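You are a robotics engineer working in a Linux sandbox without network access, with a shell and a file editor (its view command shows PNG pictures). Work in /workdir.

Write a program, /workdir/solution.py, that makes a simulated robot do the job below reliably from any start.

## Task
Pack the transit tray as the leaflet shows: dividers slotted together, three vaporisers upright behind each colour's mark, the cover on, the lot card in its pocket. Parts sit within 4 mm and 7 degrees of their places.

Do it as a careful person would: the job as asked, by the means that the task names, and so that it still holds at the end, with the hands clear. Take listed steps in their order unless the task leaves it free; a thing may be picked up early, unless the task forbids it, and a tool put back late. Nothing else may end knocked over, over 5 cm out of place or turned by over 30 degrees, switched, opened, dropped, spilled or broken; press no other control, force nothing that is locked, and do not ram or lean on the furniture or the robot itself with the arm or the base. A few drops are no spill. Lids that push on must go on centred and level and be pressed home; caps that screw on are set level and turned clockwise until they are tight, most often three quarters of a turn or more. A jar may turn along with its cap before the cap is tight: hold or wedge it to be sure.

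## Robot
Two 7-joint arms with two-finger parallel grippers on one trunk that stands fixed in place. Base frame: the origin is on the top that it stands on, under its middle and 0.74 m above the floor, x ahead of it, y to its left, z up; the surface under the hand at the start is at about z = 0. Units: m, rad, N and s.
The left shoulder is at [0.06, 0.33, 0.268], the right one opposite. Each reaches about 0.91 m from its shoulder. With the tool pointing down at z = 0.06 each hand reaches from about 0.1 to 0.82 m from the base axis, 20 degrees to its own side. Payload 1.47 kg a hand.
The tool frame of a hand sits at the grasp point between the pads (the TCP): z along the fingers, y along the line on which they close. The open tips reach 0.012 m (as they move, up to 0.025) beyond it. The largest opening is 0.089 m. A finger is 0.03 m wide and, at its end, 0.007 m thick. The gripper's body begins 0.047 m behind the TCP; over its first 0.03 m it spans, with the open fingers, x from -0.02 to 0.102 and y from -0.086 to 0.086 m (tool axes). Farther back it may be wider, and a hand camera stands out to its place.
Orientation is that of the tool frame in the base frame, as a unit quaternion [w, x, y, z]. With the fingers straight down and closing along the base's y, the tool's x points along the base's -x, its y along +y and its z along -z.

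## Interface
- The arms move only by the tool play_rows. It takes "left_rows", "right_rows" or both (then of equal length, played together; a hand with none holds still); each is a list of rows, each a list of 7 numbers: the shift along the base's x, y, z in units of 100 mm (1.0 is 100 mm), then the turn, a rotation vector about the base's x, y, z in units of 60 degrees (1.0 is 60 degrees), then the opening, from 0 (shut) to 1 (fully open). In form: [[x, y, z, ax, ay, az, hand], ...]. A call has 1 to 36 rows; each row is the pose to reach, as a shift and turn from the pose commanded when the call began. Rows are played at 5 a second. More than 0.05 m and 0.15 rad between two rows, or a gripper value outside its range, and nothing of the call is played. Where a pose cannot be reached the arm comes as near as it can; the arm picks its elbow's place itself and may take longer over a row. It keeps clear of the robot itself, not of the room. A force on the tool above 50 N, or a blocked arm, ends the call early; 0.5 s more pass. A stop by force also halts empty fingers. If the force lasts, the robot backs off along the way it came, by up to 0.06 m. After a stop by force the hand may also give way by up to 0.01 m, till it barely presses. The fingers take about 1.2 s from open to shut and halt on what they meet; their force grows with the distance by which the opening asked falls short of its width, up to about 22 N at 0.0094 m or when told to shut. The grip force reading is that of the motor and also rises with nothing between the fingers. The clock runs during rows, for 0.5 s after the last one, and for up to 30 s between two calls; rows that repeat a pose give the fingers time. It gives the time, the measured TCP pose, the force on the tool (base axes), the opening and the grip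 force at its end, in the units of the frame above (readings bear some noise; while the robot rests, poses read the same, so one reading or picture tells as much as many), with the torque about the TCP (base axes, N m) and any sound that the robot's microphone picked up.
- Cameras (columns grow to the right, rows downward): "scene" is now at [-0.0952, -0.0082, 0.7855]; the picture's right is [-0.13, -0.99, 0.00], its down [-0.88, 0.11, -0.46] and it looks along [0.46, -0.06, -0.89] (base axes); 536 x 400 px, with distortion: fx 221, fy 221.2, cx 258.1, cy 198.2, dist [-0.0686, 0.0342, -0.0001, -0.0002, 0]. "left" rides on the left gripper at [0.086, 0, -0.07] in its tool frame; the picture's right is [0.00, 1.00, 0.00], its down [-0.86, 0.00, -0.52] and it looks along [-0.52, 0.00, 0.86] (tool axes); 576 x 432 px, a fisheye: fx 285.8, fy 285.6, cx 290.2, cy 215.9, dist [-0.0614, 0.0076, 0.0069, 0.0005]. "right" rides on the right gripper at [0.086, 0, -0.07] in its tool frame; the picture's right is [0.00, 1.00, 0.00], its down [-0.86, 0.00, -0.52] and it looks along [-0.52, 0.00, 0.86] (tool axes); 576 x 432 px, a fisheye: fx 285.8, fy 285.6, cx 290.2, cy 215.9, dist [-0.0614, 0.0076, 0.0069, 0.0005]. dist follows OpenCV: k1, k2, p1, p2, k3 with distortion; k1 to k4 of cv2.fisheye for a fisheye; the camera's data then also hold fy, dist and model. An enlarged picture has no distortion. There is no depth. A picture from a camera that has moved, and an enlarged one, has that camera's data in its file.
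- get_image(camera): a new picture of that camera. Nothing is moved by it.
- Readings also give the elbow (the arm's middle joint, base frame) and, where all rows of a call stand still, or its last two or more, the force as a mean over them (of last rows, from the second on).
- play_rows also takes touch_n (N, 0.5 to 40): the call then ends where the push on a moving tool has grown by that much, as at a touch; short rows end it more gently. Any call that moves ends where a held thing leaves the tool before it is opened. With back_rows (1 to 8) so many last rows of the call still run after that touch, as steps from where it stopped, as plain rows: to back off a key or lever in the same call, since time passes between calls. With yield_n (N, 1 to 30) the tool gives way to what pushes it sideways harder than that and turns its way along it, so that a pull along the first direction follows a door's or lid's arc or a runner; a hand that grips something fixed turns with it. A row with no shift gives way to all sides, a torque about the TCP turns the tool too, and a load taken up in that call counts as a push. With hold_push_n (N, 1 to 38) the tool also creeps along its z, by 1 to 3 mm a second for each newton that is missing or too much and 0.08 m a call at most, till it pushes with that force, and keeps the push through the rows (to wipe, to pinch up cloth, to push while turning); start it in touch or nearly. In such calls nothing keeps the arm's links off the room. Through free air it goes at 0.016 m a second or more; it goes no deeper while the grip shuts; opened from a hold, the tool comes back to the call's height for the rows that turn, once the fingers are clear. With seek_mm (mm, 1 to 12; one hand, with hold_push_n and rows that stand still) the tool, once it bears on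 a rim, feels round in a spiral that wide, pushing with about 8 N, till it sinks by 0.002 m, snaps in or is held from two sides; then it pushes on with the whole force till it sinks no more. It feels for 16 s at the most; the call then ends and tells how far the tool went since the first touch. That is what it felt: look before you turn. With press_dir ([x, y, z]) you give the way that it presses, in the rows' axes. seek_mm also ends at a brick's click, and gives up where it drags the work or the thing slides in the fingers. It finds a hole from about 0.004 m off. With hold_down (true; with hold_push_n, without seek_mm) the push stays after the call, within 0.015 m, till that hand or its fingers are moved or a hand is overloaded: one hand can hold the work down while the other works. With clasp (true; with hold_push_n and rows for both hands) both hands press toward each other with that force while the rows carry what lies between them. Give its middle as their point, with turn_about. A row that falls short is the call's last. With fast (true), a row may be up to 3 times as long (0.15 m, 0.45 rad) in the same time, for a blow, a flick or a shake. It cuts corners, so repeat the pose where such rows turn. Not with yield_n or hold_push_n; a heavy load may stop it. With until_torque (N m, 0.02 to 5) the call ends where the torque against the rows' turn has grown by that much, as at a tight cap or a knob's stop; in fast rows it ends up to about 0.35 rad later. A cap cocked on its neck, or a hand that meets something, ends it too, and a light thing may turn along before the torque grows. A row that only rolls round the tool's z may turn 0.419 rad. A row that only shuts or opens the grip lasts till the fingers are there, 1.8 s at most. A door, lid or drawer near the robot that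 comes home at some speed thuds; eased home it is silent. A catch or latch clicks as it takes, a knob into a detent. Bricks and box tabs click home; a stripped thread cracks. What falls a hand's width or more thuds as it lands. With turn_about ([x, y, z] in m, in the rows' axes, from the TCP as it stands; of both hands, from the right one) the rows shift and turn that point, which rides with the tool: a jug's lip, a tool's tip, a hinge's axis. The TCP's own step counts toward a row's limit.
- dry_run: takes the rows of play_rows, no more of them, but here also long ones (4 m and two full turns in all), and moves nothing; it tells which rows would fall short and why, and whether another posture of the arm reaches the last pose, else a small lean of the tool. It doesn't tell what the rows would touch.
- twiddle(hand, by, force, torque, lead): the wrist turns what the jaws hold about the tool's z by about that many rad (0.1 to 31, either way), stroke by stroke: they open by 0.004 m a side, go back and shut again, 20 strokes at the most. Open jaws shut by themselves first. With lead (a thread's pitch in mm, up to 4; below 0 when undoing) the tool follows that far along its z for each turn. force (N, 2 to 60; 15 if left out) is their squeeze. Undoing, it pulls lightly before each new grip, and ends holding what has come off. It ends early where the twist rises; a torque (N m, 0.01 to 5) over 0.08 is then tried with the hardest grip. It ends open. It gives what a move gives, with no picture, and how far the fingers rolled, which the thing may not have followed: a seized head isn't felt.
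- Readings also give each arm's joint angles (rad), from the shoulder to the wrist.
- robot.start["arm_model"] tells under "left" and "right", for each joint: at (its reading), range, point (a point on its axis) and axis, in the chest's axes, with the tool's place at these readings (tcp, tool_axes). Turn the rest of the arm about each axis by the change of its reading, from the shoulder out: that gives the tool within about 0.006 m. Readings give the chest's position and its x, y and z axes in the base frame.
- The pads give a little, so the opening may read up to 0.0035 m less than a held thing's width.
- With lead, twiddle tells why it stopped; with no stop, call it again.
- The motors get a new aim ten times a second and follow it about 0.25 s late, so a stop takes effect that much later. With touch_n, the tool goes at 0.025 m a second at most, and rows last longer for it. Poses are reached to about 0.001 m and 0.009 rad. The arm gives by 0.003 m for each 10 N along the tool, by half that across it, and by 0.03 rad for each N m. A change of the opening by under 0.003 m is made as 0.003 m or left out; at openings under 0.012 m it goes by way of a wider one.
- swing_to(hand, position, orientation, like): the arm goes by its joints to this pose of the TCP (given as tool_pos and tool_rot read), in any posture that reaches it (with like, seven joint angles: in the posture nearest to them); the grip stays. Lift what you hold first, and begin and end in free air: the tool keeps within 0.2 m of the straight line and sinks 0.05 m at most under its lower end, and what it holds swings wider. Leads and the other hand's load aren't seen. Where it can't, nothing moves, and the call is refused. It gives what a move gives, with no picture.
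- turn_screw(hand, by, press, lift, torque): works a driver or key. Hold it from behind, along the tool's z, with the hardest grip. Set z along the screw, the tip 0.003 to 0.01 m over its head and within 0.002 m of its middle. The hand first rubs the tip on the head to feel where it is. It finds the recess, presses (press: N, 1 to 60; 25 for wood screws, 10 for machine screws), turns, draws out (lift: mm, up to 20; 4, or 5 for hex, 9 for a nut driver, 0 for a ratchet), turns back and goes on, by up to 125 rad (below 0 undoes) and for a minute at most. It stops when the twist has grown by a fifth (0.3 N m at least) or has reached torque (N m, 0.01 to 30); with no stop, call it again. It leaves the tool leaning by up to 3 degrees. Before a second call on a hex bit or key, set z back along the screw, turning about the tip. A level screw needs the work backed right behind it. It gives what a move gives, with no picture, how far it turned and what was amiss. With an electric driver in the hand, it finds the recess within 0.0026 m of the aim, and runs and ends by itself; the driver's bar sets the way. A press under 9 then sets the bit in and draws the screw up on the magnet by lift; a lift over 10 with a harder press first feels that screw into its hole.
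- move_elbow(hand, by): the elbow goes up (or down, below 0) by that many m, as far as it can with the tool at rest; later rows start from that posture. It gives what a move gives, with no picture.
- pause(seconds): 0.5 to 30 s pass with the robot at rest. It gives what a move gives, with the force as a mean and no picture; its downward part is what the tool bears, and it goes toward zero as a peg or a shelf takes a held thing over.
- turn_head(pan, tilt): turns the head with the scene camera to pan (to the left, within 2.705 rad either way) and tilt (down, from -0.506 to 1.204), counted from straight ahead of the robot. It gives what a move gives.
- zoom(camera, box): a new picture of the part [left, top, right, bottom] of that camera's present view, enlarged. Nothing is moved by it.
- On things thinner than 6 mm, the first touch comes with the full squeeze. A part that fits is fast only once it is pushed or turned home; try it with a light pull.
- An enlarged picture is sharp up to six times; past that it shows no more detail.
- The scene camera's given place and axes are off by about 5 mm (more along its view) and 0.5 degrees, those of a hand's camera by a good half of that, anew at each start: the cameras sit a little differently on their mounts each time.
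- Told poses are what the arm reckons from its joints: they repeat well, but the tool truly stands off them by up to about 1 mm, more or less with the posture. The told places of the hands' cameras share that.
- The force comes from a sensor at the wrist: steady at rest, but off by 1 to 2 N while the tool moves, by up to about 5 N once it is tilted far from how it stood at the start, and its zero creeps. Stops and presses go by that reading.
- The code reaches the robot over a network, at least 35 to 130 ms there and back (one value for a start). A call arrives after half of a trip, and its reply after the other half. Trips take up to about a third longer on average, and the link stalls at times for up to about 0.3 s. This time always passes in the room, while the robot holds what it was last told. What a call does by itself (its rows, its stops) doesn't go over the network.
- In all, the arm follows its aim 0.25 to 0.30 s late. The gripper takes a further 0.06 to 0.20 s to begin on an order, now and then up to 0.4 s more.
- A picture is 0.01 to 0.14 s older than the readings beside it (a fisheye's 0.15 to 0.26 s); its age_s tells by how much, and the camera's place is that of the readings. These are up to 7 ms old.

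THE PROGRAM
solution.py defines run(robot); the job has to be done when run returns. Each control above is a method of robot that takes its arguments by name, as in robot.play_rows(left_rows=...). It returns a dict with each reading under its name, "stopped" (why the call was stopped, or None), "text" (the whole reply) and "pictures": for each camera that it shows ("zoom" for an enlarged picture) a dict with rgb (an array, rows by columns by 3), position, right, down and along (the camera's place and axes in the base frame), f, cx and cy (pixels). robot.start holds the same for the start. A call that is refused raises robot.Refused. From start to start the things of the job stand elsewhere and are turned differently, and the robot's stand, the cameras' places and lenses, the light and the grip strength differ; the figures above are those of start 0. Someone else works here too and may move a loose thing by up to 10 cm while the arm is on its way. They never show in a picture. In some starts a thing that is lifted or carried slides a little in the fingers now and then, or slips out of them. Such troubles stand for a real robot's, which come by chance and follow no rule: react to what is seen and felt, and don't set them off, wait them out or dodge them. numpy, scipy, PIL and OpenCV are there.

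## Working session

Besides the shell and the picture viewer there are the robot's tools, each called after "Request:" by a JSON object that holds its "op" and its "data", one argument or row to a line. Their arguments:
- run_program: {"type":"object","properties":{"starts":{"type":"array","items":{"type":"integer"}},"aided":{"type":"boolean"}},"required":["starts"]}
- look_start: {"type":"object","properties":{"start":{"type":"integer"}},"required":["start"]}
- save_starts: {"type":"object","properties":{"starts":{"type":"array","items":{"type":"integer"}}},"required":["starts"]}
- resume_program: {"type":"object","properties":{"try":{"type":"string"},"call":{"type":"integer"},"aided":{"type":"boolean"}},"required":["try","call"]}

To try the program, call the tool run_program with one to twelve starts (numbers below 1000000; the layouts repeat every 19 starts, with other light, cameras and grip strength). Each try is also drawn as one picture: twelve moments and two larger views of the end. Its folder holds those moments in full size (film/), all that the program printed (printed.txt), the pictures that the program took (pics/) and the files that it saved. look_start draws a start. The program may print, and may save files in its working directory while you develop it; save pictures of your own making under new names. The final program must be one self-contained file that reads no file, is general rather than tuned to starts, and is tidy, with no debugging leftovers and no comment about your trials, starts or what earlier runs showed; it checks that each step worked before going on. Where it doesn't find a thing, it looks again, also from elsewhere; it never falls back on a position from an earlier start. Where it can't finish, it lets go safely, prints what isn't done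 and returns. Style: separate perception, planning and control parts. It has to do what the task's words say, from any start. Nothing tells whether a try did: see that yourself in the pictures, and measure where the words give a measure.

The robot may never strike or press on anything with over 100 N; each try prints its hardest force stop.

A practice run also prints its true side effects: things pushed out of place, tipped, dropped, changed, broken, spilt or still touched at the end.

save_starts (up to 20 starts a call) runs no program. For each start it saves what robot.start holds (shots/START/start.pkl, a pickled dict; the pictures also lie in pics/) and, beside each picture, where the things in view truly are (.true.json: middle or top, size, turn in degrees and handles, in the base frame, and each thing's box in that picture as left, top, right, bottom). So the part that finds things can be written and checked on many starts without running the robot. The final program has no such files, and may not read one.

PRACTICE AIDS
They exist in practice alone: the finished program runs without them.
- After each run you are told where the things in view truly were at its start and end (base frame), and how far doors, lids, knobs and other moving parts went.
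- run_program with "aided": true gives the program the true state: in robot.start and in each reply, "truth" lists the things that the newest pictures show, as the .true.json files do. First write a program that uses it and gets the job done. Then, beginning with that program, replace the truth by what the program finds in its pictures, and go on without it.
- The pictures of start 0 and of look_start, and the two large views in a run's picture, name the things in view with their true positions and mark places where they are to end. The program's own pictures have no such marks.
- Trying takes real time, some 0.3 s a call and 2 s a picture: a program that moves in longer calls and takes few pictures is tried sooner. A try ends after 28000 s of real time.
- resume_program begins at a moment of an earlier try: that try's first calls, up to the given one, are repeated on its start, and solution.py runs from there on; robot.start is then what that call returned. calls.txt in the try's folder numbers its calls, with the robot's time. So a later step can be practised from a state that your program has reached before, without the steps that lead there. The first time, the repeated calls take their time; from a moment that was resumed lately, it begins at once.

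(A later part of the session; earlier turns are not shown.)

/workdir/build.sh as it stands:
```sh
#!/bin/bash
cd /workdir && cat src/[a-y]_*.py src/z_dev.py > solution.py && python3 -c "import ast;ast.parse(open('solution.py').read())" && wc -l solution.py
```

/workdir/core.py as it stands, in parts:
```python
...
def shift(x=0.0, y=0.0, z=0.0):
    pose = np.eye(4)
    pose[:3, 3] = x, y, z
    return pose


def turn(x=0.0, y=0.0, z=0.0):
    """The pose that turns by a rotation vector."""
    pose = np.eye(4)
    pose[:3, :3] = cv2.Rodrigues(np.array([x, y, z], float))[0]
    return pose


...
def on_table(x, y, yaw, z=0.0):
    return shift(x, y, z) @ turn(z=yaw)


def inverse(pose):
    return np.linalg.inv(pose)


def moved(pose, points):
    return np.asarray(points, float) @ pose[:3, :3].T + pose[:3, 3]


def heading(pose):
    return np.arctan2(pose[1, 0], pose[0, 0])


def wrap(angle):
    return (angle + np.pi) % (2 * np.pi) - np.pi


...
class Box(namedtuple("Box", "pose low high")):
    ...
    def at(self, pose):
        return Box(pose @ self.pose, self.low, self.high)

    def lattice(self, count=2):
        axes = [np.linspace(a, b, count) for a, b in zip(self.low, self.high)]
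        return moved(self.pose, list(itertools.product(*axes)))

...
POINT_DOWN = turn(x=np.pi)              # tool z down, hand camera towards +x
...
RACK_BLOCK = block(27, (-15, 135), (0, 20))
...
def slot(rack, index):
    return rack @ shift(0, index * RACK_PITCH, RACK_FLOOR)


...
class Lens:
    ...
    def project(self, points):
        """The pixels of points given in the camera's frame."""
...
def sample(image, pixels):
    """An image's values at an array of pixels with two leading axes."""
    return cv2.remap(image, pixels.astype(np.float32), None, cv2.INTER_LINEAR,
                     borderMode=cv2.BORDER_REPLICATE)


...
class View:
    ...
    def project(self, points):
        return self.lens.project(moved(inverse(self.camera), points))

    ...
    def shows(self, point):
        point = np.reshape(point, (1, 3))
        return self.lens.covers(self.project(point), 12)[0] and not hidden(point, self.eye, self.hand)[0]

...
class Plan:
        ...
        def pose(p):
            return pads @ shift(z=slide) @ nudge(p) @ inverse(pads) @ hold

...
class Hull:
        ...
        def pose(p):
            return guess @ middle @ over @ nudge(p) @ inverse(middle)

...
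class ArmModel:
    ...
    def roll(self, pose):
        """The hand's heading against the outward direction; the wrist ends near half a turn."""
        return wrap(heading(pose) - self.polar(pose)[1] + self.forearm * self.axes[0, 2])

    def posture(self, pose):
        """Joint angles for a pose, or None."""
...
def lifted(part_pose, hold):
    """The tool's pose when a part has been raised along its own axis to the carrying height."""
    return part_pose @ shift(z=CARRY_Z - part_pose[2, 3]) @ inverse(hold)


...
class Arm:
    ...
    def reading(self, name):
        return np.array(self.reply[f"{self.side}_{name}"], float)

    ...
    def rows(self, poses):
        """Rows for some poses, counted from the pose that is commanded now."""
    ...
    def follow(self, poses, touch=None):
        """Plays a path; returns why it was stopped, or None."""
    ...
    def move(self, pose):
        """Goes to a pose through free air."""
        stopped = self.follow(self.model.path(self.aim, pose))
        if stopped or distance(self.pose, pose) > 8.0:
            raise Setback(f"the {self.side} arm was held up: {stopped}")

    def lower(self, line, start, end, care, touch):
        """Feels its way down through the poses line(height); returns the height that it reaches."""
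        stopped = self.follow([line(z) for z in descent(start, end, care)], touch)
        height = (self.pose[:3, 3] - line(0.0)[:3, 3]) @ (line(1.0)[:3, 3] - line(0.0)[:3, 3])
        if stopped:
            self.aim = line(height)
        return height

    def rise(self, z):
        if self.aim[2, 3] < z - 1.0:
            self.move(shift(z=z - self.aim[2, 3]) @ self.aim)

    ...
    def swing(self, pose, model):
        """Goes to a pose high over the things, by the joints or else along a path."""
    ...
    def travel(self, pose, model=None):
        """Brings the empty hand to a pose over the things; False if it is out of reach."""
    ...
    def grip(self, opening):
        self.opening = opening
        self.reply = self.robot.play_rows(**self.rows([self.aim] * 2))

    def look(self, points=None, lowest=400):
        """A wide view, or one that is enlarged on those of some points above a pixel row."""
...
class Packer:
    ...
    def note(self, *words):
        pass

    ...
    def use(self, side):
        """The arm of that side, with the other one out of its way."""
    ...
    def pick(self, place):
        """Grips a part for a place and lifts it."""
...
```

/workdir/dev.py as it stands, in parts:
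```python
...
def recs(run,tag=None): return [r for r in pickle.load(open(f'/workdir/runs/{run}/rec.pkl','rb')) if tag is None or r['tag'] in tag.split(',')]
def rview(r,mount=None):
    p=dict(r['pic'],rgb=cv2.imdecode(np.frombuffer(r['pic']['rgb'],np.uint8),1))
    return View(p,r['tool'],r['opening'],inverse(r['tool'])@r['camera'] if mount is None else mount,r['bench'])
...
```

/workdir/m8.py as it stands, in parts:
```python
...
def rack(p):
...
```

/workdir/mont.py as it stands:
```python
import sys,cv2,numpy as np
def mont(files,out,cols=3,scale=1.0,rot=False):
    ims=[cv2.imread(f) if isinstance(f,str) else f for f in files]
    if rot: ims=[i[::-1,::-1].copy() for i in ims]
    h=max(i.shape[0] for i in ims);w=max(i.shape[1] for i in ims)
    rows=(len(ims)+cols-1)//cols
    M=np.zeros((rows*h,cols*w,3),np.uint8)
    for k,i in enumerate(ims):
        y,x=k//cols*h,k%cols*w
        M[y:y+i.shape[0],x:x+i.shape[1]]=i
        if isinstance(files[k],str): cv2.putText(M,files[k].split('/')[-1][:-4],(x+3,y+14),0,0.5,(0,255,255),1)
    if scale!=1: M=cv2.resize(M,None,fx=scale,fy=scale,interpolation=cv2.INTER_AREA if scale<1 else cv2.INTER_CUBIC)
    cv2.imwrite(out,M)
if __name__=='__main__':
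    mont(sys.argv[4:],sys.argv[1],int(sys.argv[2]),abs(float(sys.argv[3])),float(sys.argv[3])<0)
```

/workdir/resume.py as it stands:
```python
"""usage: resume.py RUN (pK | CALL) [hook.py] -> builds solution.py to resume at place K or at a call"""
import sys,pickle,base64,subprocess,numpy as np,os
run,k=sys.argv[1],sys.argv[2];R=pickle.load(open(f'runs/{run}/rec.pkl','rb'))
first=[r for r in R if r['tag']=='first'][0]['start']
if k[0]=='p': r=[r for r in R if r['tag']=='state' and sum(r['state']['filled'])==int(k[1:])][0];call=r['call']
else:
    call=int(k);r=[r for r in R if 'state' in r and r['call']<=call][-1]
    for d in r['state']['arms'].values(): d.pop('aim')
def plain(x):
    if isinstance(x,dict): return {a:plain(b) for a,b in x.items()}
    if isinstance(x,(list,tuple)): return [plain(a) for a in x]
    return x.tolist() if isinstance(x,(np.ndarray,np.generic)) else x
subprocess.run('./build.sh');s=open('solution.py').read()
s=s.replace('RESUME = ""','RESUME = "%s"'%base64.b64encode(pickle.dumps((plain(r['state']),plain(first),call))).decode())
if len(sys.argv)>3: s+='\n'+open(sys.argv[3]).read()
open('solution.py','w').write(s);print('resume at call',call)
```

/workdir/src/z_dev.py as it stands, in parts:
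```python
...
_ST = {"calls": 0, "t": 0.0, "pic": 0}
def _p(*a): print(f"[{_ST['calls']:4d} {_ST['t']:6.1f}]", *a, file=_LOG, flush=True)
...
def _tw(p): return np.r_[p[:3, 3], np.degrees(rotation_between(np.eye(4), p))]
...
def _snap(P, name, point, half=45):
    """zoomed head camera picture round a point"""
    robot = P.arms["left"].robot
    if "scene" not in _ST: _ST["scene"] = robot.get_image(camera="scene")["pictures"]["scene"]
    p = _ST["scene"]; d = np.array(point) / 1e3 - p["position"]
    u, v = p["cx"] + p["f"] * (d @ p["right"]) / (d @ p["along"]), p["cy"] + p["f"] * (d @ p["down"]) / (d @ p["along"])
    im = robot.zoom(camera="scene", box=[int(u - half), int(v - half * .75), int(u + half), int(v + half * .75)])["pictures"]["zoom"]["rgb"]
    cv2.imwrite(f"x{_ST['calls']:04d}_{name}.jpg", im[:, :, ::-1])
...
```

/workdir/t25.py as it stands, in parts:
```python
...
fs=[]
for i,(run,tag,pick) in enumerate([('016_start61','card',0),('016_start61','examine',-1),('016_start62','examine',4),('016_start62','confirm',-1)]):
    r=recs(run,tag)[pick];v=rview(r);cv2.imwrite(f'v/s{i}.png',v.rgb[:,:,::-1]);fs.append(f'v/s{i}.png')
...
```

View /workdir/v/m.jpg

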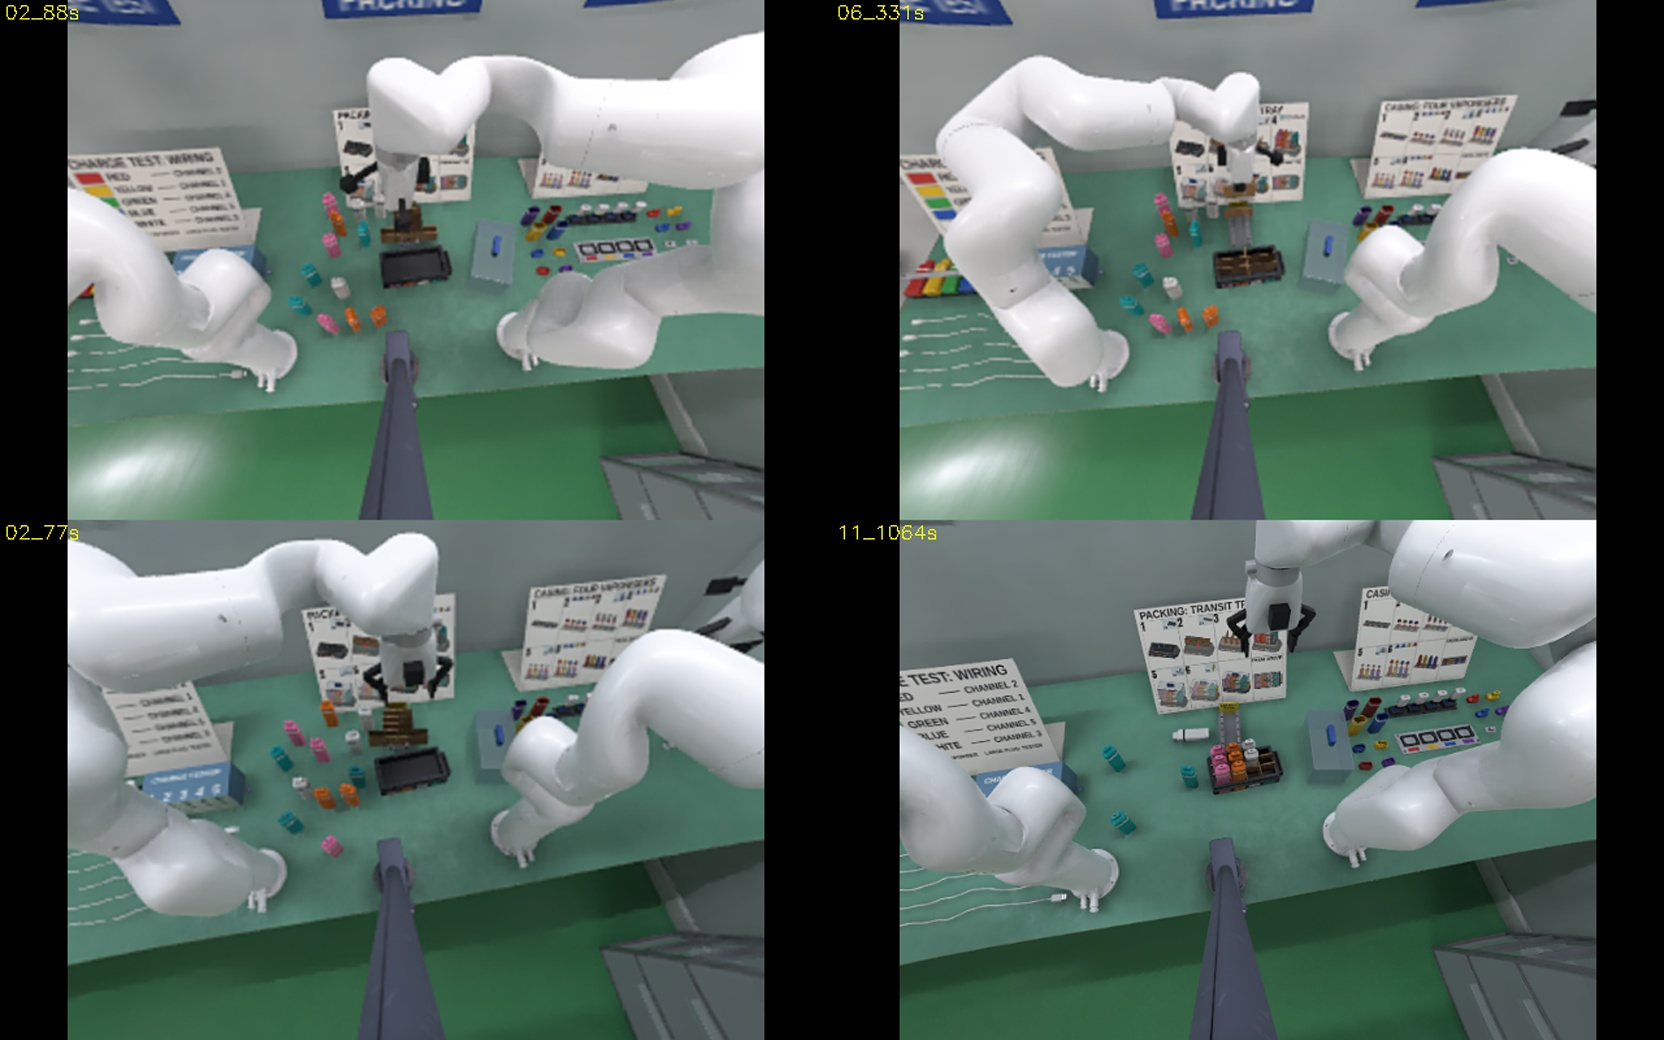

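```bash
cd /workdir && cat > h4.py <<'E'
def _truth(P, name):
    arm = P.arms[P.busy]; arm.look()
    return [t for t in _ST["truth"] if t["name"] == name]
def _tip(w): return 12 + 54.7 * (np.sqrt(1 - ((w / 2 - 9.4) / 54.7) ** 2) - 0.768)
def lay_flat(P, place, spot):
    P.pick(place); arm, route = P.load; g = inverse(route.hold)
    spot = min([spot, spot @ turn(z=np.pi)], key=lambda s: abs(wrap(heading(s) - heading(route.part.pose))))
    arm.move(lifted(spot, route.hold))
    s = np.sign(spot[0, 1]) * -1
    lean = spot @ turn(x=s * 0.5)
    arm.move(shift(z=70) @ lean @ g)
    arm.lower(lambda z: shift(z=z) @ lean @ g, 70, -2, (0,), 3.0)
    arm.grip(30.); P.load = None
    arm.move(arm.aim @ shift(z=-60)); arm.move(shift(z=100) @ spot @ g @ shift(z=-60))
    return arm
def edge_pick(P, arm, name, along, across=46.0):
    t = min(_truth(P, name), key=lambda t: t["centre"][2]); _p("TRUTH", t)
    c = np.array(t["centre"]) * 1e3
    base = min([on_table(c[0], c[1], np.radians(t["yaw"]) + k * np.pi) for k in (0, 1)], key=lambda p: abs(arm.model.roll(p)))
    line = lambda z: base @ shift(along, 0, z + _tip(across + 8)) @ POINT_DOWN
    arm.travel(line(140)); arm.grip(across + 8); arm.move(line(30))
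    z = arm.lower(line, 30, -3, (0,), 2.5); _p("touch", z, arm.reading("force"))
    arm.move(line(z + 1.3)); arm.reply = arm.robot.pause(seconds=0.5); _p("off", arm.pose[2, 3] - line(0)[2, 3], arm.reading("force"))
    arm.grip(0.); _p("gripped", arm.width, arm.reading("grasp_force"), arm.reading("force"), arm.pose[2, 3] - line(0)[2, 3])
    _snap(P, "edge", c)
    arm.move(line(130)); _p("lifted", arm.width, arm.reading("force"))
    P.note("held", arm.look(), []); _p([t for t in _ST["truth"] if t["name"] == name and t["centre"][2] > 0.08])
    return inverse(line(0)) @ shift(*c[:2]) @ turn(z=heading(base))
def goto(arm, pose):
    like = arm.plain.posture(pose); _p("like", arm.side, None if like is None else np.round(like, 2).tolist())
    ok = arm.swing(pose, arm.plain); _p("swing", ok, np.round(arm.reading("joint angles"), 2).tolist()); return ok
def RESUME_HOOK(P):
    sc = P.scene; s = 0.7071
    arm = lay_flat(P, sc.places[0], on_table(195, -130, np.pi / 2))
    _p("arm", arm.side)
    edge_pick(P, arm, "long divider", 65.)
    other = P.arms["left" if arm.side == "right" else "right"]; sg = 1 if arm.side == "left" else -1
    arm.rise(300)
    def frame(z, x, p):
        T = np.eye(4); T[:3, :3] = np.c_[x, np.cross(z, x), z]; T[:3, 3] = p; return T
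    A = frame((0, -sg * s, -s), (1, 0, 0), (380, sg * 15, 270))
    goto(arm, A); _p("width", arm.width); P.note("held", arm.look(), []); _p([t for t in _ST["truth"] if t["name"] == "long divider" and t["centre"][2] > 0.08])
    mid = moved(A, (0, 0, 21.7))
    for cam in (1, -1):
        zB = np.array((0, sg * s, -s))
        def B(dx, back): return frame(zB, (cam, 0, 0), mid + (dx, 0, 0) - zB * (6 + 24.7 + back))
        other.grip(12.)
        if not goto(other, B(-65, 120)): continue
        for dx in (-65, -50, -40, -30, -20):
            txt = other.robot.dry_run(**other.rows([B(dx, 100), B(dx, 60), B(dx, 30), B(dx, 15), B(dx, 0)]))["text"]
            _p("cam", cam, "dx", dx, "every row is in reach" in txt)
        if cam == 1:
            P.note("wide", other.look(), [])
            try:
                other.move(B(-65, 30)); _snap(P, "hand", mid, 70); other.follow([B(-65, b) for b in (20, 12, 8, 4, 0)], 4.0); _p("B at", _tw(inverse(B(-65, 0)) @ other.pose), other.reading("force"))
                other.move(B(-65, 120))
            except Setback as e: _p(e)
E
python3 resume.py 015_start38 p0 h4.py
```

```text
1878 solution.py
resume at call 81
```

Request:
{"op": "resume_program", "data": {
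  "try": "015_start38",
  "call": 81,
  "aided": true
}}

```text
start 38: the program ran to its end; ended at 168 s after 25 calls; force stops 0; side effects: none; picture: runs/017_start38/film.png
truly, at the start (base frame, m): transit tray middle [0.286, -0.068, 0.019], turned -86.0 degrees; long divider middle [0.379, -0.056, 0.027], turned -91.0 degrees; long divider middle [0.403, -0.057, 0.027], turned -91.0 degrees; short divider middle [0.427, -0.057, 0.027], turned -91.0 degrees; short divider middle [0.451, -0.057, 0.027], turned -91.0 degrees; short divider middle [0.475, -0.057, 0.027], turned -91.0 degrees; lot card middle [0.499, -0.058, 0.03], turned -91.0 degrees; pink vaporiser middle [0.5, 0.184, 0.055], turned -63.0 degrees; pink vaporiser middle [0.354, 0.175, 0.055], turned -67.0 degrees; pink vaporiser middle [0.12, 0.176, 0.055], turned -114.0 degrees; orange vaporiser middle [0.431, 0.159, 0.055], turned -120.0 degrees; orange vaporiser middle [0.13, 0.044, 0.055], turned -59.0 degrees; orange vaporiser middle [0.127, 0.111, 0.055], turned 14.0 degrees; white vaporiser middle [0.217, 0.146, 0.055], turned -90.0 degrees; white vaporiser middle [0.492, 0.028, 0.055], turned -108.0 degrees; white vaporiser middle [0.473, 0.094, 0.055], turned -88.0 degrees
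truly, at the end (base frame, m): transit tray middle [0.286, -0.068, 0.019], turned -86.0 degrees; long divider middle [0.174, -0.127, 0.001], turned -92.0 degrees; long divider middle [0.403, -0.057, 0.027], turned -91.0 degrees; short divider middle [0.427, -0.057, 0.027], turned -91.0 degrees; short divider middle [0.451, -0.057, 0.027], turned -91.0 degrees; short divider middle [0.475, -0.057, 0.027], turned -91.0 degrees; lot card middle [0.499, -0.058, 0.03], turned -91.0 degrees; pink vaporiser middle [0.5, 0.184, 0.055], turned -63.0 degrees; pink vaporiser middle [0.354, 0.175, 0.055], turned -67.0 degrees; pink vaporiser middle [0.12, 0.176, 0.055], turned -114.0 degrees; orange vaporiser middle [0.431, 0.159, 0.055], turned -120.0 degrees; orange vaporiser middle [0.13, 0.044, 0.055], turned -59.0 degrees; orange vaporiser middle [0.127, 0.111, 0.055], turned 14.0 degrees; white vaporiser middle [0.217, 0.146, 0.055], turned -90.0 degrees; white vaporiser middle [0.492, 0.028, 0.055], turned -108.0 degrees; white vaporiser middle [0.473, 0.094, 0.055], turned -88.0 degrees
<run_path>.Setback: the left arm was held up: None
```

```bash
cd /workdir && cut -c1-420 runs/017_start38/log.txt; ls runs/017_start38; tail -12 runs/017_start38/calls.txt | cut -c1-200
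```

```text
[  86  137.1] route left 0.0 cost 0.0 w 2.6 grasp [380.  -55.4 -92. ] tilt 0 
[  89  140.5] examine  long divider [378.8 -56.7 -90.6] moved [-1.2 -1.3  1.4] q 0.94
[  92  149.4] gripped 2.3 24.7 [-0.1 -0.1 -0.4]
[  99  162.1] arm left
[ 101  163.2] TRUTH {'name': 'long divider', 'centre': [0.174, -0.127, 0.001], 'size': [0.176, 0.003, 0.046], 'yaw': -92.0, 'tilt': 90, 'foot_top_z': [0.0, 0.003]}
[ 102  164.9] REFUSED swing_to it found no way there; nothing moved
[ 103  164.9] DRY ['left_rows'] left hand would fall short: row 1 (row 1: the arm would meet the other arm; short by 0.028 m and 0.017 rad; no clear posture reaches the last pose from here; it does with the tool turned by [-0.175, 0.192, 0.0] rad about the base axes)
[ 105  168.2] SHORT left hand out of reach, approached as far as the arm can: row 4 (row 4: the arm would meet the other arm; short by 0.018 m and 0.0 rad)
[ 105  168.2] Traceback (most recent call last):
  File "solution.py", line 1873, in run
    if RESUME: _resume(_Spy(robot))
               ~~~~~~~^^^^^^^^^^^^^
  File "solution.py", line 1857, in _resume
    RESUME_HOOK(P)
    ~~~~~~~~~~~^^^
  File "solution.py", line 1915, in RESUME_HOOK
    edge_pick(P, arm, "long divider", 65.)
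    ~~~~~~~~~^^^^^^^^^^^^^^^^^^^^^^^^^^^^^
  File "solution.py", line 1900, in edge_pick
    arm.travel(line(140)); arm.grip(across + 8); arm.move(line(30))
                                                 ~~~~~~~~^^^^^^^^^^
  File "solution.py", line 1315, in move
    raise Setback(f"the {self.side} arm was held up: {stopped}")
<run_path>.Setback: the left arm was held up: None

[ 105  168.2] end; real 83 s
calls.txt
film
film.png
log.txt
o0089_examine2.jpg
pics
printed.txt
rec.pkl
solution.py
94 153.6 s play_rows
95 155.6 s play_rows
96 157.0 s play_rows
97 158.6 s play_rows
98 160.1 s play_rows
99 162.1 s play_rows
100 163.2 s pause
101 163.2 s get_image
102 164.9 s play_rows
103 165.1 s dry_run
104 166.7 s play_rows
105 168.2 s play_rows
```

```bash
cd /workdir && sed -i 's/    sc = P.scene; s = 0.7071/    sc = P.scene; s = 0.7071; P.arms["left"].calibrated = False/; s/on_table(195, -130, np.pi \/ 2)/on_table(200, -110, np.pi \/ 2)/' h4.py && python3 resume.py 015_start38 p0 h4.py
```

```text
1878 solution.py
resume at call 81
```

Request:
{"op": "resume_program", "data": {
  "try": "015_start38",
  "call": 81,
  "aided": true
}}

```text
start 38: the program ran to its end; ended at 215 s after 60 calls; force stops 0; side effects: none; picture: runs/018_start38/film.png
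truly, at the start (base frame, m): transit tray middle [0.286, -0.068, 0.019], turned -86.0 degrees; long divider middle [0.379, -0.056, 0.027], turned -91.0 degrees; long divider middle [0.403, -0.057, 0.027], turned -91.0 degrees; short divider middle [0.427, -0.057, 0.027], turned -91.0 degrees; short divider middle [0.451, -0.057, 0.027], turned -91.0 degrees; short divider middle [0.475, -0.057, 0.027], turned -91.0 degrees; lot card middle [0.499, -0.058, 0.03], turned -91.0 degrees; pink vaporiser middle [0.5, 0.184, 0.055], turned -63.0 degrees; pink vaporiser middle [0.354, 0.175, 0.055], turned -67.0 degrees; pink vaporiser middle [0.12, 0.176, 0.055], turned -114.0 degrees; orange vaporiser middle [0.431, 0.159, 0.055], turned -120.0 degrees; orange vaporiser middle [0.13, 0.044, 0.055], turned -59.0 degrees; orange vaporiser middle [0.127, 0.111, 0.055], turned 14.0 degrees; white vaporiser middle [0.217, 0.146, 0.055], turned -90.0 degrees; white vaporiser middle [0.492, 0.028, 0.055], turned -108.0 degrees; white vaporiser middle [0.473, 0.094, 0.055], turned -88.0 degrees
truly, at the end (base frame, m): transit tray middle [0.295, -0.069, 0.019], turned -85.0 degrees; long divider middle [0.219, -0.109, 0.001], turned -84.0 degrees; long divider middle [0.402, -0.057, 0.027], turned -91.0 degrees; short divider middle [0.426, -0.057, 0.027], turned -90.0 degrees; short divider middle [0.45, -0.057, 0.027], turned -90.0 degrees; short divider middle [0.474, -0.057, 0.027], turned -90.0 degrees; lot card middle [0.498, -0.058, 0.03], turned -91.0 degrees; pink vaporiser middle [0.5, 0.184, 0.055], turned -63.0 degrees; pink vaporiser middle [0.354, 0.175, 0.055], turned -67.0 degrees; pink vaporiser middle [0.12, 0.176, 0.055], turned -114.0 degrees; orange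 vaporiser middle [0.431, 0.159, 0.055], turned -120.0 degrees; orange vaporiser middle [0.13, 0.044, 0.055], turned -59.0 degrees; orange vaporiser middle [0.127, 0.111, 0.055], turned 14.0 degrees; white vaporiser middle [0.217, 0.146, 0.055], turned -90.0 degrees; white vaporiser middle [0.492, 0.028, 0.055], turned -108.0 degrees; white vaporiser middle [0.473, 0.094, 0.055], turned -88.0 degrees
```

```bash
cd /workdir && d=$(ls -d runs/0*_start* | tail -1); echo $d; cut -c1-330 $d/log.txt; ls $d
```

```text
runs/018_start38
[  87  142.5] route right 0.0 cost 0.5 w 2.6 grasp [380.  -55.4 -92. ] tilt 0 
[  90  146.0] examine  long divider [378.3 -56.  -90.6] moved [-1.7 -0.6  1.4] q 0.90
[  93  155.3] gripped 2.3 25.3 [-0.3  0.1  0.4]
[ 100  171.4] arm right
[ 102  172.5] TRUTH {'name': 'long divider', 'centre': [0.219, -0.109, 0.001], 'size': [0.176, 0.003, 0.046], 'yaw': -84.0, 'tilt': 90, 'foot_top_z': [0.0, 0.003]}
[ 109  185.0] touch 36.41838452864811 [-0.5 -0.3  4.1]
[ 111  187.1] off 36.91838452864811 [-0.9  0.8  3.8]
[ 112  188.9] gripped 0.0 21.6 [-0.4 -0.3  0.2] 36.018384528648106
[ 115  190.8] lifted 0.0 [-0.4 -0.1 -0.4]
[ 117  191.9] held
[ 117  191.9] []
[ 118  194.0] like right [0.54, -0.34, 0.0, 2.46, 0.97, 0.83, -0.08]
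[ 119  195.9] swing True [0.53, -0.34, 0.0, 2.46, 0.97, 0.84, -0.09]
[ 119  195.9] width 0.0
[ 121  197.0] held
[ 121  197.0] []
[ 122  199.6] like left [0.25, -0.77, 0.0, 2.51, 0.8, 1.27, 0.05]
[ 123  201.8] swing True [0.25, -0.77, -0.0, 2.51, 0.8, 1.27, 0.06]
[ 124  201.8] cam 1 dx -65 True
[ 125  201.8] cam 1 dx -50 True
[ 126  201.8] cam 1 dx -40 True
[ 127  201.8] cam 1 dx -30 True
[ 128  201.8] cam 1 dx -20 True
[ 130  203.4] wide
[ 133  207.3] B at [-0.3 -0.1  0.3 -0.  -0.   0.1] [ 1.1 -0.5  0.1]
[ 135  210.1] like left [0.25, -0.77, 0.0, 2.51, 0.8, 1.27, -3.09]
[ 136  214.4] swing True [0.33, -0.77, -0.06, 2.52, 0.76, 1.23, -3.05]
[ 137  214.4] cam -1 dx -65 True
[ 138  214.4] cam -1 dx -50 True
[ 139  214.4] cam -1 dx -40 True
[ 140  214.4] cam -1 dx -30 True
[ 141  214.4] cam -1 dx -20 True
[ 141  214.4] end; real 167 s
calls.txt
film
film.png
log.txt
o0090_examine2.jpg
o0117_held3.jpg
o0121_held4.jpg
o0130_wide5.jpg
pics
printed.txt
rec.pkl
solution.py
x0114_edge.jpg
x0132_hand.jpg
```

```bash
cd /workdir && python3 - <<'E'
s=open('h4.py').read()
s=s.replace("s = np.sign(spot[0, 1]) * -1","s = np.sign(spot[0, 1])").replace("on_table(200, -110, np.pi / 2)","on_table(195, -125, np.pi / 2)")
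s=s.replace("    for cam in (1, -1):","    for cam in (1,):").replace("for dx in (-65, -50, -40, -30, -20):","for dx in ():")
open('h4.py','w').write(s)
E
python3 resume.py 015_start38 p0 h4.py; cat > last.sh <<'E'
#!/bin/bash
d=$(ls -d /workdir/runs/0*_start* | tail -1); echo $d; cut -c1-${1:-260} $d/log.txt | tail -${2:-70}
E
chmod +x last.sh
```

```text
1878 solution.py
resume at call 81
```

Request:
{"op": "resume_program", "data": {
  "try": "015_start38",
  "call": 81,
  "aided": true
}}

```text
start 38: the program ran to its end; ended at 161 s after 15 calls; force stops 0; side effects: long divider is still touched; picture: runs/019_start38/film.png
truly, at the start (base frame, m): transit tray middle [0.286, -0.068, 0.019], turned -86.0 degrees; long divider middle [0.379, -0.056, 0.027], turned -91.0 degrees; long divider middle [0.403, -0.057, 0.027], turned -91.0 degrees; short divider middle [0.427, -0.057, 0.027], turned -91.0 degrees; short divider middle [0.451, -0.057, 0.027], turned -91.0 degrees; short divider middle [0.475, -0.057, 0.027], turned -91.0 degrees; lot card middle [0.499, -0.058, 0.03], turned -91.0 degrees; pink vaporiser middle [0.5, 0.184, 0.055], turned -63.0 degrees; pink vaporiser middle [0.354, 0.175, 0.055], turned -67.0 degrees; pink vaporiser middle [0.12, 0.176, 0.055], turned -114.0 degrees; orange vaporiser middle [0.431, 0.159, 0.055], turned -120.0 degrees; orange vaporiser middle [0.13, 0.044, 0.055], turned -59.0 degrees; orange vaporiser middle [0.127, 0.111, 0.055], turned 14.0 degrees; white vaporiser middle [0.217, 0.146, 0.055], turned -90.0 degrees; white vaporiser middle [0.492, 0.028, 0.055], turned -108.0 degrees; white vaporiser middle [0.473, 0.094, 0.055], turned -88.0 degrees
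truly, at the end (base frame, m): transit tray middle [0.286, -0.068, 0.019], turned -86.0 degrees; long divider middle [0.187, -0.126, 0.103], turned -90.0 degrees; long divider middle [0.403, -0.057, 0.027], turned -91.0 degrees; short divider middle [0.427, -0.057, 0.027], turned -91.0 degrees; short divider middle [0.451, -0.057, 0.027], turned -91.0 degrees; short divider middle [0.475, -0.057, 0.027], turned -91.0 degrees; lot card middle [0.499, -0.058, 0.03], turned -91.0 degrees; pink vaporiser middle [0.5, 0.184, 0.055], turned -63.0 degrees; pink vaporiser middle [0.354, 0.175, 0.055], turned -67.0 degrees; pink vaporiser middle [0.12, 0.176, 0.055], turned -114.0 degrees; orange vaporiser middle [0.431, 0.159, 0.055], turned -120.0 degrees; orange vaporiser middle [0.13, 0.044, 0.055], turned -59.0 degrees; orange vaporiser middle [0.127, 0.111, 0.055], turned 14.0 degrees; white vaporiser middle [0.217, 0.146, 0.055], turned -90.0 degrees; white vaporiser middle [0.492, 0.028, 0.055], turned -108.0 degrees; white vaporiser middle [0.473, 0.094, 0.055], turned -88.0 degrees
<run_path>.Setback: the right arm was held up: None
```

```bash
cd /workdir && ./last.sh; ls runs/019_start38
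```

```text
/workdir/runs/019_start38
[  87  142.5] route right 0.0 cost 0.5 w 2.6 grasp [380.  -55.4 -92. ] tilt 0 
[  90  146.0] examine  long divider [378.4 -55.9 -90.6] moved [-1.6 -0.5  1.4] q 0.91
[  93  155.1] gripped 2.3 25.4 [-0.4 -0.2  0.6]
[  96  161.1] SHORT right hand out of reach, approached as far as the arm can: row 6 (row 6: the arm would meet the robot's body; short by 0.01 m and 0.07 rad)
[  96  161.1] Traceback (most recent call last):
  File "solution.py", line 1873, in run
    if RESUME: _resume(_Spy(robot))
               ~~~~~~~^^^^^^^^^^^^^
  File "solution.py", line 1857, in _resume
    RESUME_HOOK(P)
    ~~~~~~~~~~~^^^
  File "solution.py", line 1913, in RESUME_HOOK
    arm = lay_flat(P, sc.places[0], on_table(195, -125, np.pi / 2))
  File "solution.py", line 1890, in lay_flat
    arm.move(shift(z=70) @ lean @ g)
    ~~~~~~~~^^^^^^^^^^^^^^^^^^^^^^^^
  File "solution.py", line 1315, in move
    raise Setback(f"the {self.side} arm was held up: {stopped}")
<run_path>.Setback: the right arm was held up: None

[  96  161.1] end; real 59 s
calls.txt
film
film.png
log.txt
o0090_examine2.jpg
pics
printed.txt
rec.pkl
solution.py
```

```bash
cd /workdir && python3 - <<'E'
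s=open('h4.py').read()
s=s.replace("    arm = lay_flat(P, sc.places[0], on_table(195, -125, np.pi / 2))","    arm = P.use('right'); arm.travel(shift(250, -130, 300) @ POINT_DOWN)")
s=s.replace("key=lambda p: abs(arm.model.roll(p))","key=lambda p: -p[1, 0]")
open('h4.py','w').write(s)
E
python3 resume.py 017_start38 99 h4.py
```

```text
1878 solution.py
resume at call 99
```

Request:
{"op": "resume_program", "data": {
  "try": "017_start38",
  "call": 99,
  "aided": true
}}

```text
start 38: the program ran to its end; ended at 205 s after 31 calls; force stops 0; side effects: long divider is still touched; picture: runs/020_start38/film.png
truly, at the start (base frame, m): transit tray middle [0.286, -0.068, 0.019], turned -86.0 degrees; long divider middle [0.379, -0.056, 0.027], turned -91.0 degrees; long divider middle [0.403, -0.057, 0.027], turned -91.0 degrees; short divider middle [0.427, -0.057, 0.027], turned -91.0 degrees; short divider middle [0.451, -0.057, 0.027], turned -91.0 degrees; short divider middle [0.475, -0.057, 0.027], turned -91.0 degrees; lot card middle [0.499, -0.058, 0.03], turned -91.0 degrees; pink vaporiser middle [0.5, 0.184, 0.055], turned -63.0 degrees; pink vaporiser middle [0.354, 0.175, 0.055], turned -67.0 degrees; pink vaporiser middle [0.12, 0.176, 0.055], turned -114.0 degrees; orange vaporiser middle [0.431, 0.159, 0.055], turned -120.0 degrees; orange vaporiser middle [0.13, 0.044, 0.055], turned -59.0 degrees; orange vaporiser middle [0.127, 0.111, 0.055], turned 14.0 degrees; white vaporiser middle [0.217, 0.146, 0.055], turned -90.0 degrees; white vaporiser middle [0.492, 0.028, 0.055], turned -108.0 degrees; white vaporiser middle [0.473, 0.094, 0.055], turned -88.0 degrees
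truly, at the end (base frame, m): transit tray middle [0.286, -0.068, 0.019], turned -86.0 degrees; long divider middle [0.315, 0.001, 0.254], turned -180.0 degrees; long divider middle [0.403, -0.057, 0.027], turned -91.0 degrees; short divider middle [0.427, -0.057, 0.027], turned -91.0 degrees; short divider middle [0.451, -0.057, 0.027], turned -91.0 degrees; short divider middle [0.475, -0.057, 0.027], turned -91.0 degrees; lot card middle [0.499, -0.058, 0.03], turned -91.0 degrees; pink vaporiser middle [0.5, 0.184, 0.055], turned -63.0 degrees; pink vaporiser middle [0.354, 0.175, 0.055], turned -67.0 degrees; pink vaporiser middle [0.12, 0.176, 0.055], turned -114.0 degrees; orange vaporiser middle [0.431, 0.159, 0.055], turned -120.0 degrees; orange vaporiser middle [0.13, 0.044, 0.055], turned -59.0 degrees; orange vaporiser middle [0.127, 0.111, 0.055], turned 14.0 degrees; white vaporiser middle [0.217, 0.146, 0.055], turned -90.0 degrees; white vaporiser middle [0.492, 0.028, 0.055], turned -108.0 degrees; white vaporiser middle [0.473, 0.094, 0.055], turned -88.0 degrees
```

```bash
cd /workdir && ./last.sh; ls runs/020_start38
```

```text
/workdir/runs/020_start38
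[ 102  170.2] arm right
[ 104  171.3] TRUTH {'name': 'long divider', 'centre': [0.174, -0.127, 0.001], 'size': [0.176, 0.003, 0.046], 'yaw': -92.0, 'tilt': 90, 'foot_top_z': [0.0, 0.003]}
[ 110  182.0] touch 0.5183845286481095 [-0.3  0.1  0.8]
[ 112  184.1] off 1.418384528648108 [-0.5  0.2  0.2]
[ 113  186.0] gripped 46.0 27.2 [-0.5  0.2  0.5] 1.8183845286481066
[ 116  188.1] lifted 46.0 [-0.4 -0.1  0.2]
[ 118  189.2] held
[ 118  189.2] [{'name': 'long divider', 'centre': [0.174, -0.127, 0.129], 'size': [0.176, 0.003, 0.046], 'yaw': -92.0, 'tilt': 90, 'foot_top_z': [0.128, 0.131]}]
[ 119  191.4] like right [0.54, -0.34, 0.0, 2.46, 0.97, 0.83, -0.08]
[ 120  193.3] swing True [0.53, -0.34, 0.0, 2.46, 0.97, 0.83, -0.08]
[ 120  193.3] width 46.0
[ 122  194.4] held
[ 122  194.4] [{'name': 'long divider', 'centre': [0.315, 0.001, 0.254], 'size': [0.176, 0.003, 0.046], 'yaw': -180.0, 'tilt': 45, 'foot_top_z': [0.237, 0.272]}]
[ 123  195.6] like left [0.25, -0.77, 0.0, 2.51, 0.8, 1.27, 0.05]
[ 124  197.8] swing True [0.26, -0.77, 0.0, 2.51, 0.8, 1.27, 0.06]
[ 126  198.9] wide
[ 129  202.8] B at [-0.2  0.3 -0.2  0.1  0.1  0.1] [ 1.4 -0.1  0.4]
[ 130  204.6] end; real 102 s
calls.txt
film
film.png
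log.txt
o0118_held2.jpg
o0122_held3.jpg
o0126_wide4.jpg
pics
printed.txt
rec.pkl
solution.py
x0115_edge.jpg
x0128_hand.jpg
```

```bash
cd /workdir && python3 mont.py v/m.jpg 3 0.9 runs/020_start38/o*.jpg runs/020_start38/x*.jpg runs/020_start38/film/11*.png
```

```text
(no output)
```

View /workdir/v/m.jpg

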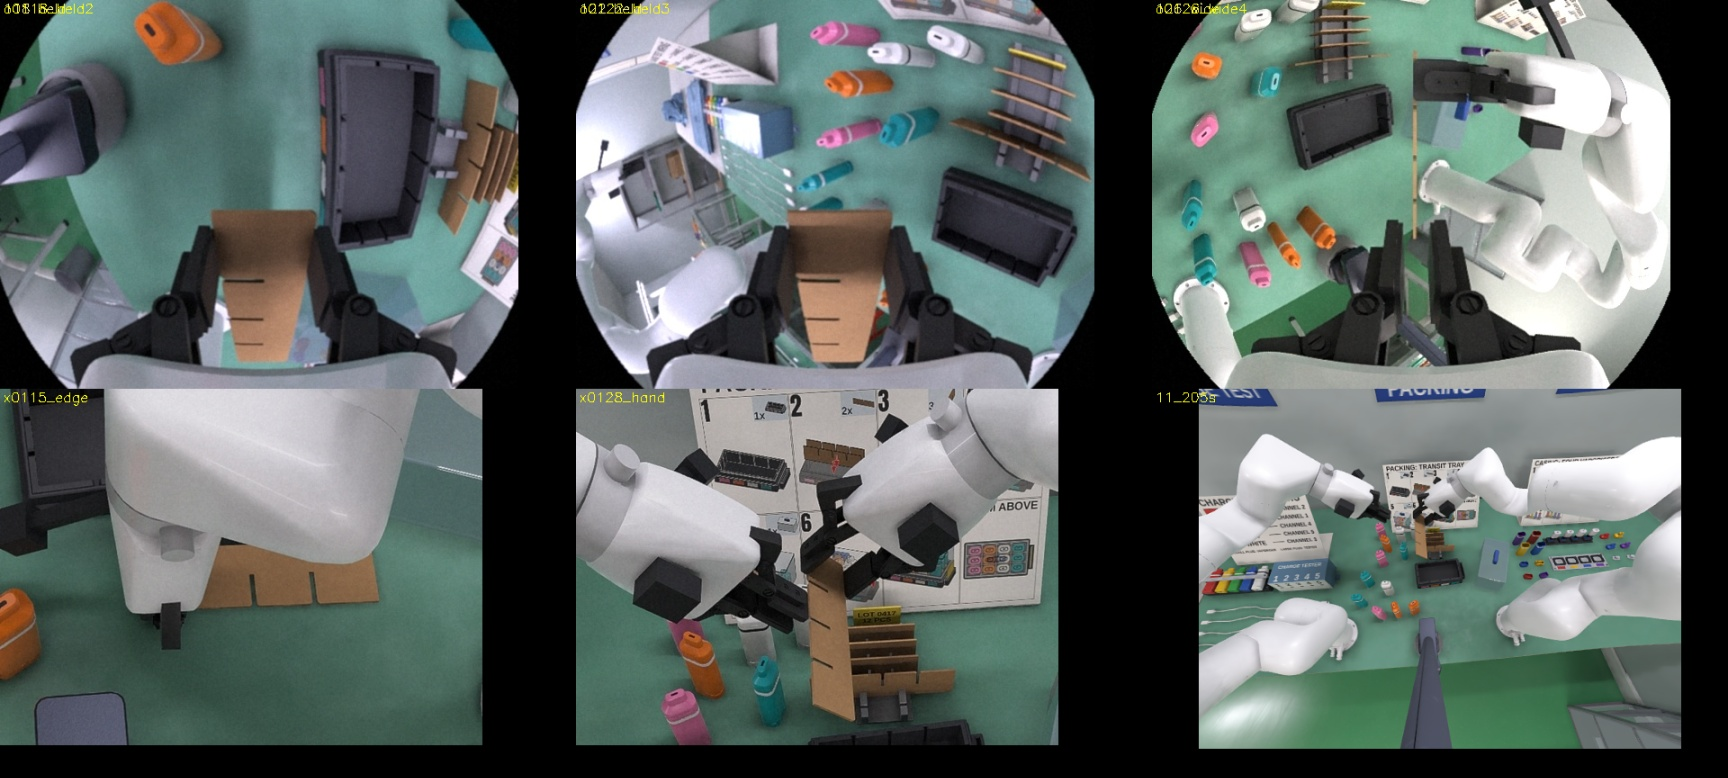

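```bash
cd /workdir && cat > t27.py <<'E'
from dev import *
ims=[]
def tex(v,pose,side):
    u,w=np.meshgrid(np.linspace(-36,36,216),np.linspace(58,-6,192));P=moved(pose,np.stack([u*(-side),np.full_like(u,side*1.2),w],-1).reshape(-1,3)).reshape(192,216,3)
    return np.clip(sample(v.rgb,v.project(P))[:,:,::-1]*1.3,0,255).astype(np.uint8)
for run in ('016_start60','016_start61','016_start63','016_start70'):
    R=recs(run);e=[r for r in R if r['tag']=='examine' and r['kind']=='lot card'][-1];c=[r for r in R if r['tag']=='confirm'][-1]
    row=[]
    for r,pose in [(e,e['fit'][0]),(c,c['fit'][0])]:
        v=rview(r);eye=moved(inverse(pose),v.eye);row.append(tex(v,pose,np.sign(eye[1])));cv2.putText(row[-1],'%s y%.0f'%(r['tag'],eye[1]),(2,12),0,.45,(0,0,255))
    pose=e['fit'][0];V=[rview(r) for r in R if r['tag'] in('survey','cal')];V=[v for v in V if v.shows(moved(pose,(0,0,40)))]
    for side in(-1,1):
        v=max(V,key=lambda v:side*moved(inverse(pose),v.eye)[1]/np.linalg.norm(v.eye-pose[:3,3])**2);row.append(tex(v,pose,side));cv2.putText(row[-1],'side %d y%.0f'%(side,moved(inverse(pose),v.eye)[1]),(2,12),0,.45,(0,0,255))
    ims.append(np.hstack(row))
A=np.vstack(ims)
# the rack
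R=recs('016_start60');e=[r for r in R if r['tag']=='examine' and r['kind']=='lot card'][-1];rack=e['fit'][0]@inverse(slot(np.eye(4),5))
W=[]
for r in R:
    if r['tag'] in('examine','sight','confirm','card') and r['call']>260:
        v=rview(r)
        if v.shows(moved(rack,(0,-10,10))) and v.shows(moved(rack,(0,40,10))): W.append((v.lens.focal[0]/np.linalg.norm(v.eye-rack[:3,3]),v))
W.sort(key=lambda w:-w[0]);out=[]
for _,v in (W[0],W[len(W)//3]):
    im=np.clip(v.rgb[:,:,::-1]*1.5,0,255).astype(np.uint8);C=v.project(RACK_BLOCK.at(rack).lattice()).astype(int)
    for i in range(8):
        for j in range(i):
            if bin(i^j).count('1')==1: cv2.line(im,tuple(C[i].tolist()),tuple(C[j].tolist()),(0,0,255))
    out.append(cv2.resize(im,(384,384)))
cv2.imwrite('v/m.jpg',np.hstack([A,np.vstack(out)]))
E
python3 t27.py
```

```text
(no output)
```

View /workdir/v/m.jpg

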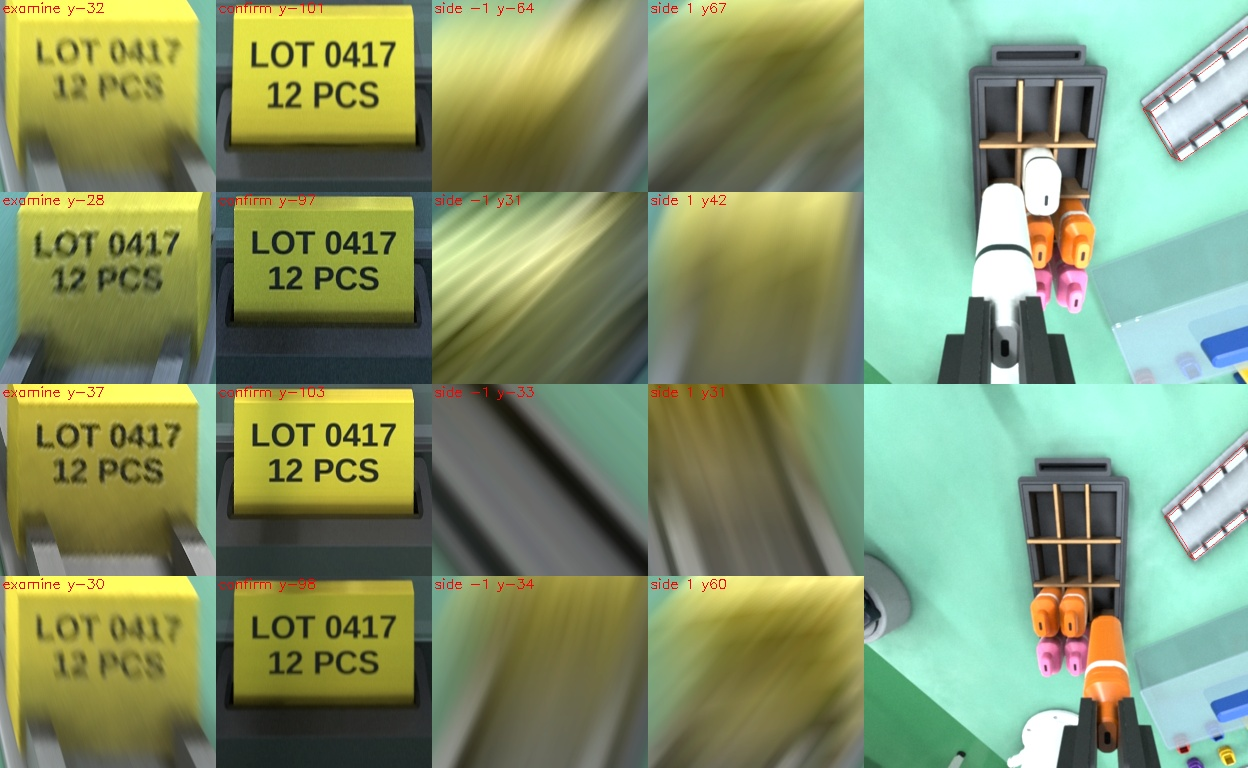

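```bash
cd /workdir && cat > t28.py <<'E'
from dev import *
R=recs('016_start60');e=[r for r in R if r['tag']=='examine' and r['kind']=='lot card'][-1];rack=e['fit'][0]@inverse(slot(np.eye(4),5))
W=[]
for r in R:
    if r['tag'] in('examine','sight','confirm','card') and r['call']>200:
        v=rview(r)
        if v.shows(moved(rack,(0,0,10))) and v.shows(moved(rack,(0,30,10))): W.append((v.lens.focal[0]/np.linalg.norm(v.eye-rack[:3,3]),v,r['call']))
W.sort(key=lambda w:-w[0]);print([(round(w[0],1),w[2],moved(inverse(rack),w[1].eye).round()) for w in W[:12]])
W=[W[0],W[3],(0,rview(e),0)]
rows=[]
for _,v,_ in W:
    row=[]
    for z in(0,4,16,22):
        x,y=np.meshgrid(np.linspace(-40,40,320),np.linspace(-25,55,320)+(95 if v is W[2][1] else 0));P=moved(rack,np.stack([x,y,np.full_like(x,z)],-1).reshape(-1,3)).reshape(320,320,3)
        im=np.clip(sample(v.rgb,v.project(P))[:,:,::-1]*0.95,0,255).astype(np.uint8)
        for k in range(0,320,40): im[k,::4]=im[::4,k]=(0,0,255)
        cv2.putText(im,'z%d'%z,(2,14),0,.5,(255,0,0));row.append(im)
    rows.append(np.hstack(row))
cv2.imwrite('v/m.jpg',np.vstack(rows))
E
python3 t28.py
```

```text
[(np.float64(1.5), 428, array([-126.,  -60.,  328.])), (np.float64(1.4), 449, array([-145.,  -80.,  328.])), (np.float64(1.3), 606, array([-109.,  -74.,  271.])), (np.float64(1.2), 326, array([-95., -83., 332.])), (np.float64(1.1), 407, array([-75., -65., 328.])), (np.float64(1.1), 386, array([-112., -108.,  328.])), (np.float64(1.0), 596, array([-109.,  -74.,  332.])), (np.float64(0.9), 574, array([  -4., -126.,  332.])), (np.float64(0.9), 262, array([ -63., -119.,  328.])), (np.float64(0.9), 513, array([ -42., -168.,  332.])), (np.float64(0.8), 284, array([ -82., -133.,  332.])), (np.float64(0.4), 305, array([-69., -68., 287.]))]
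```

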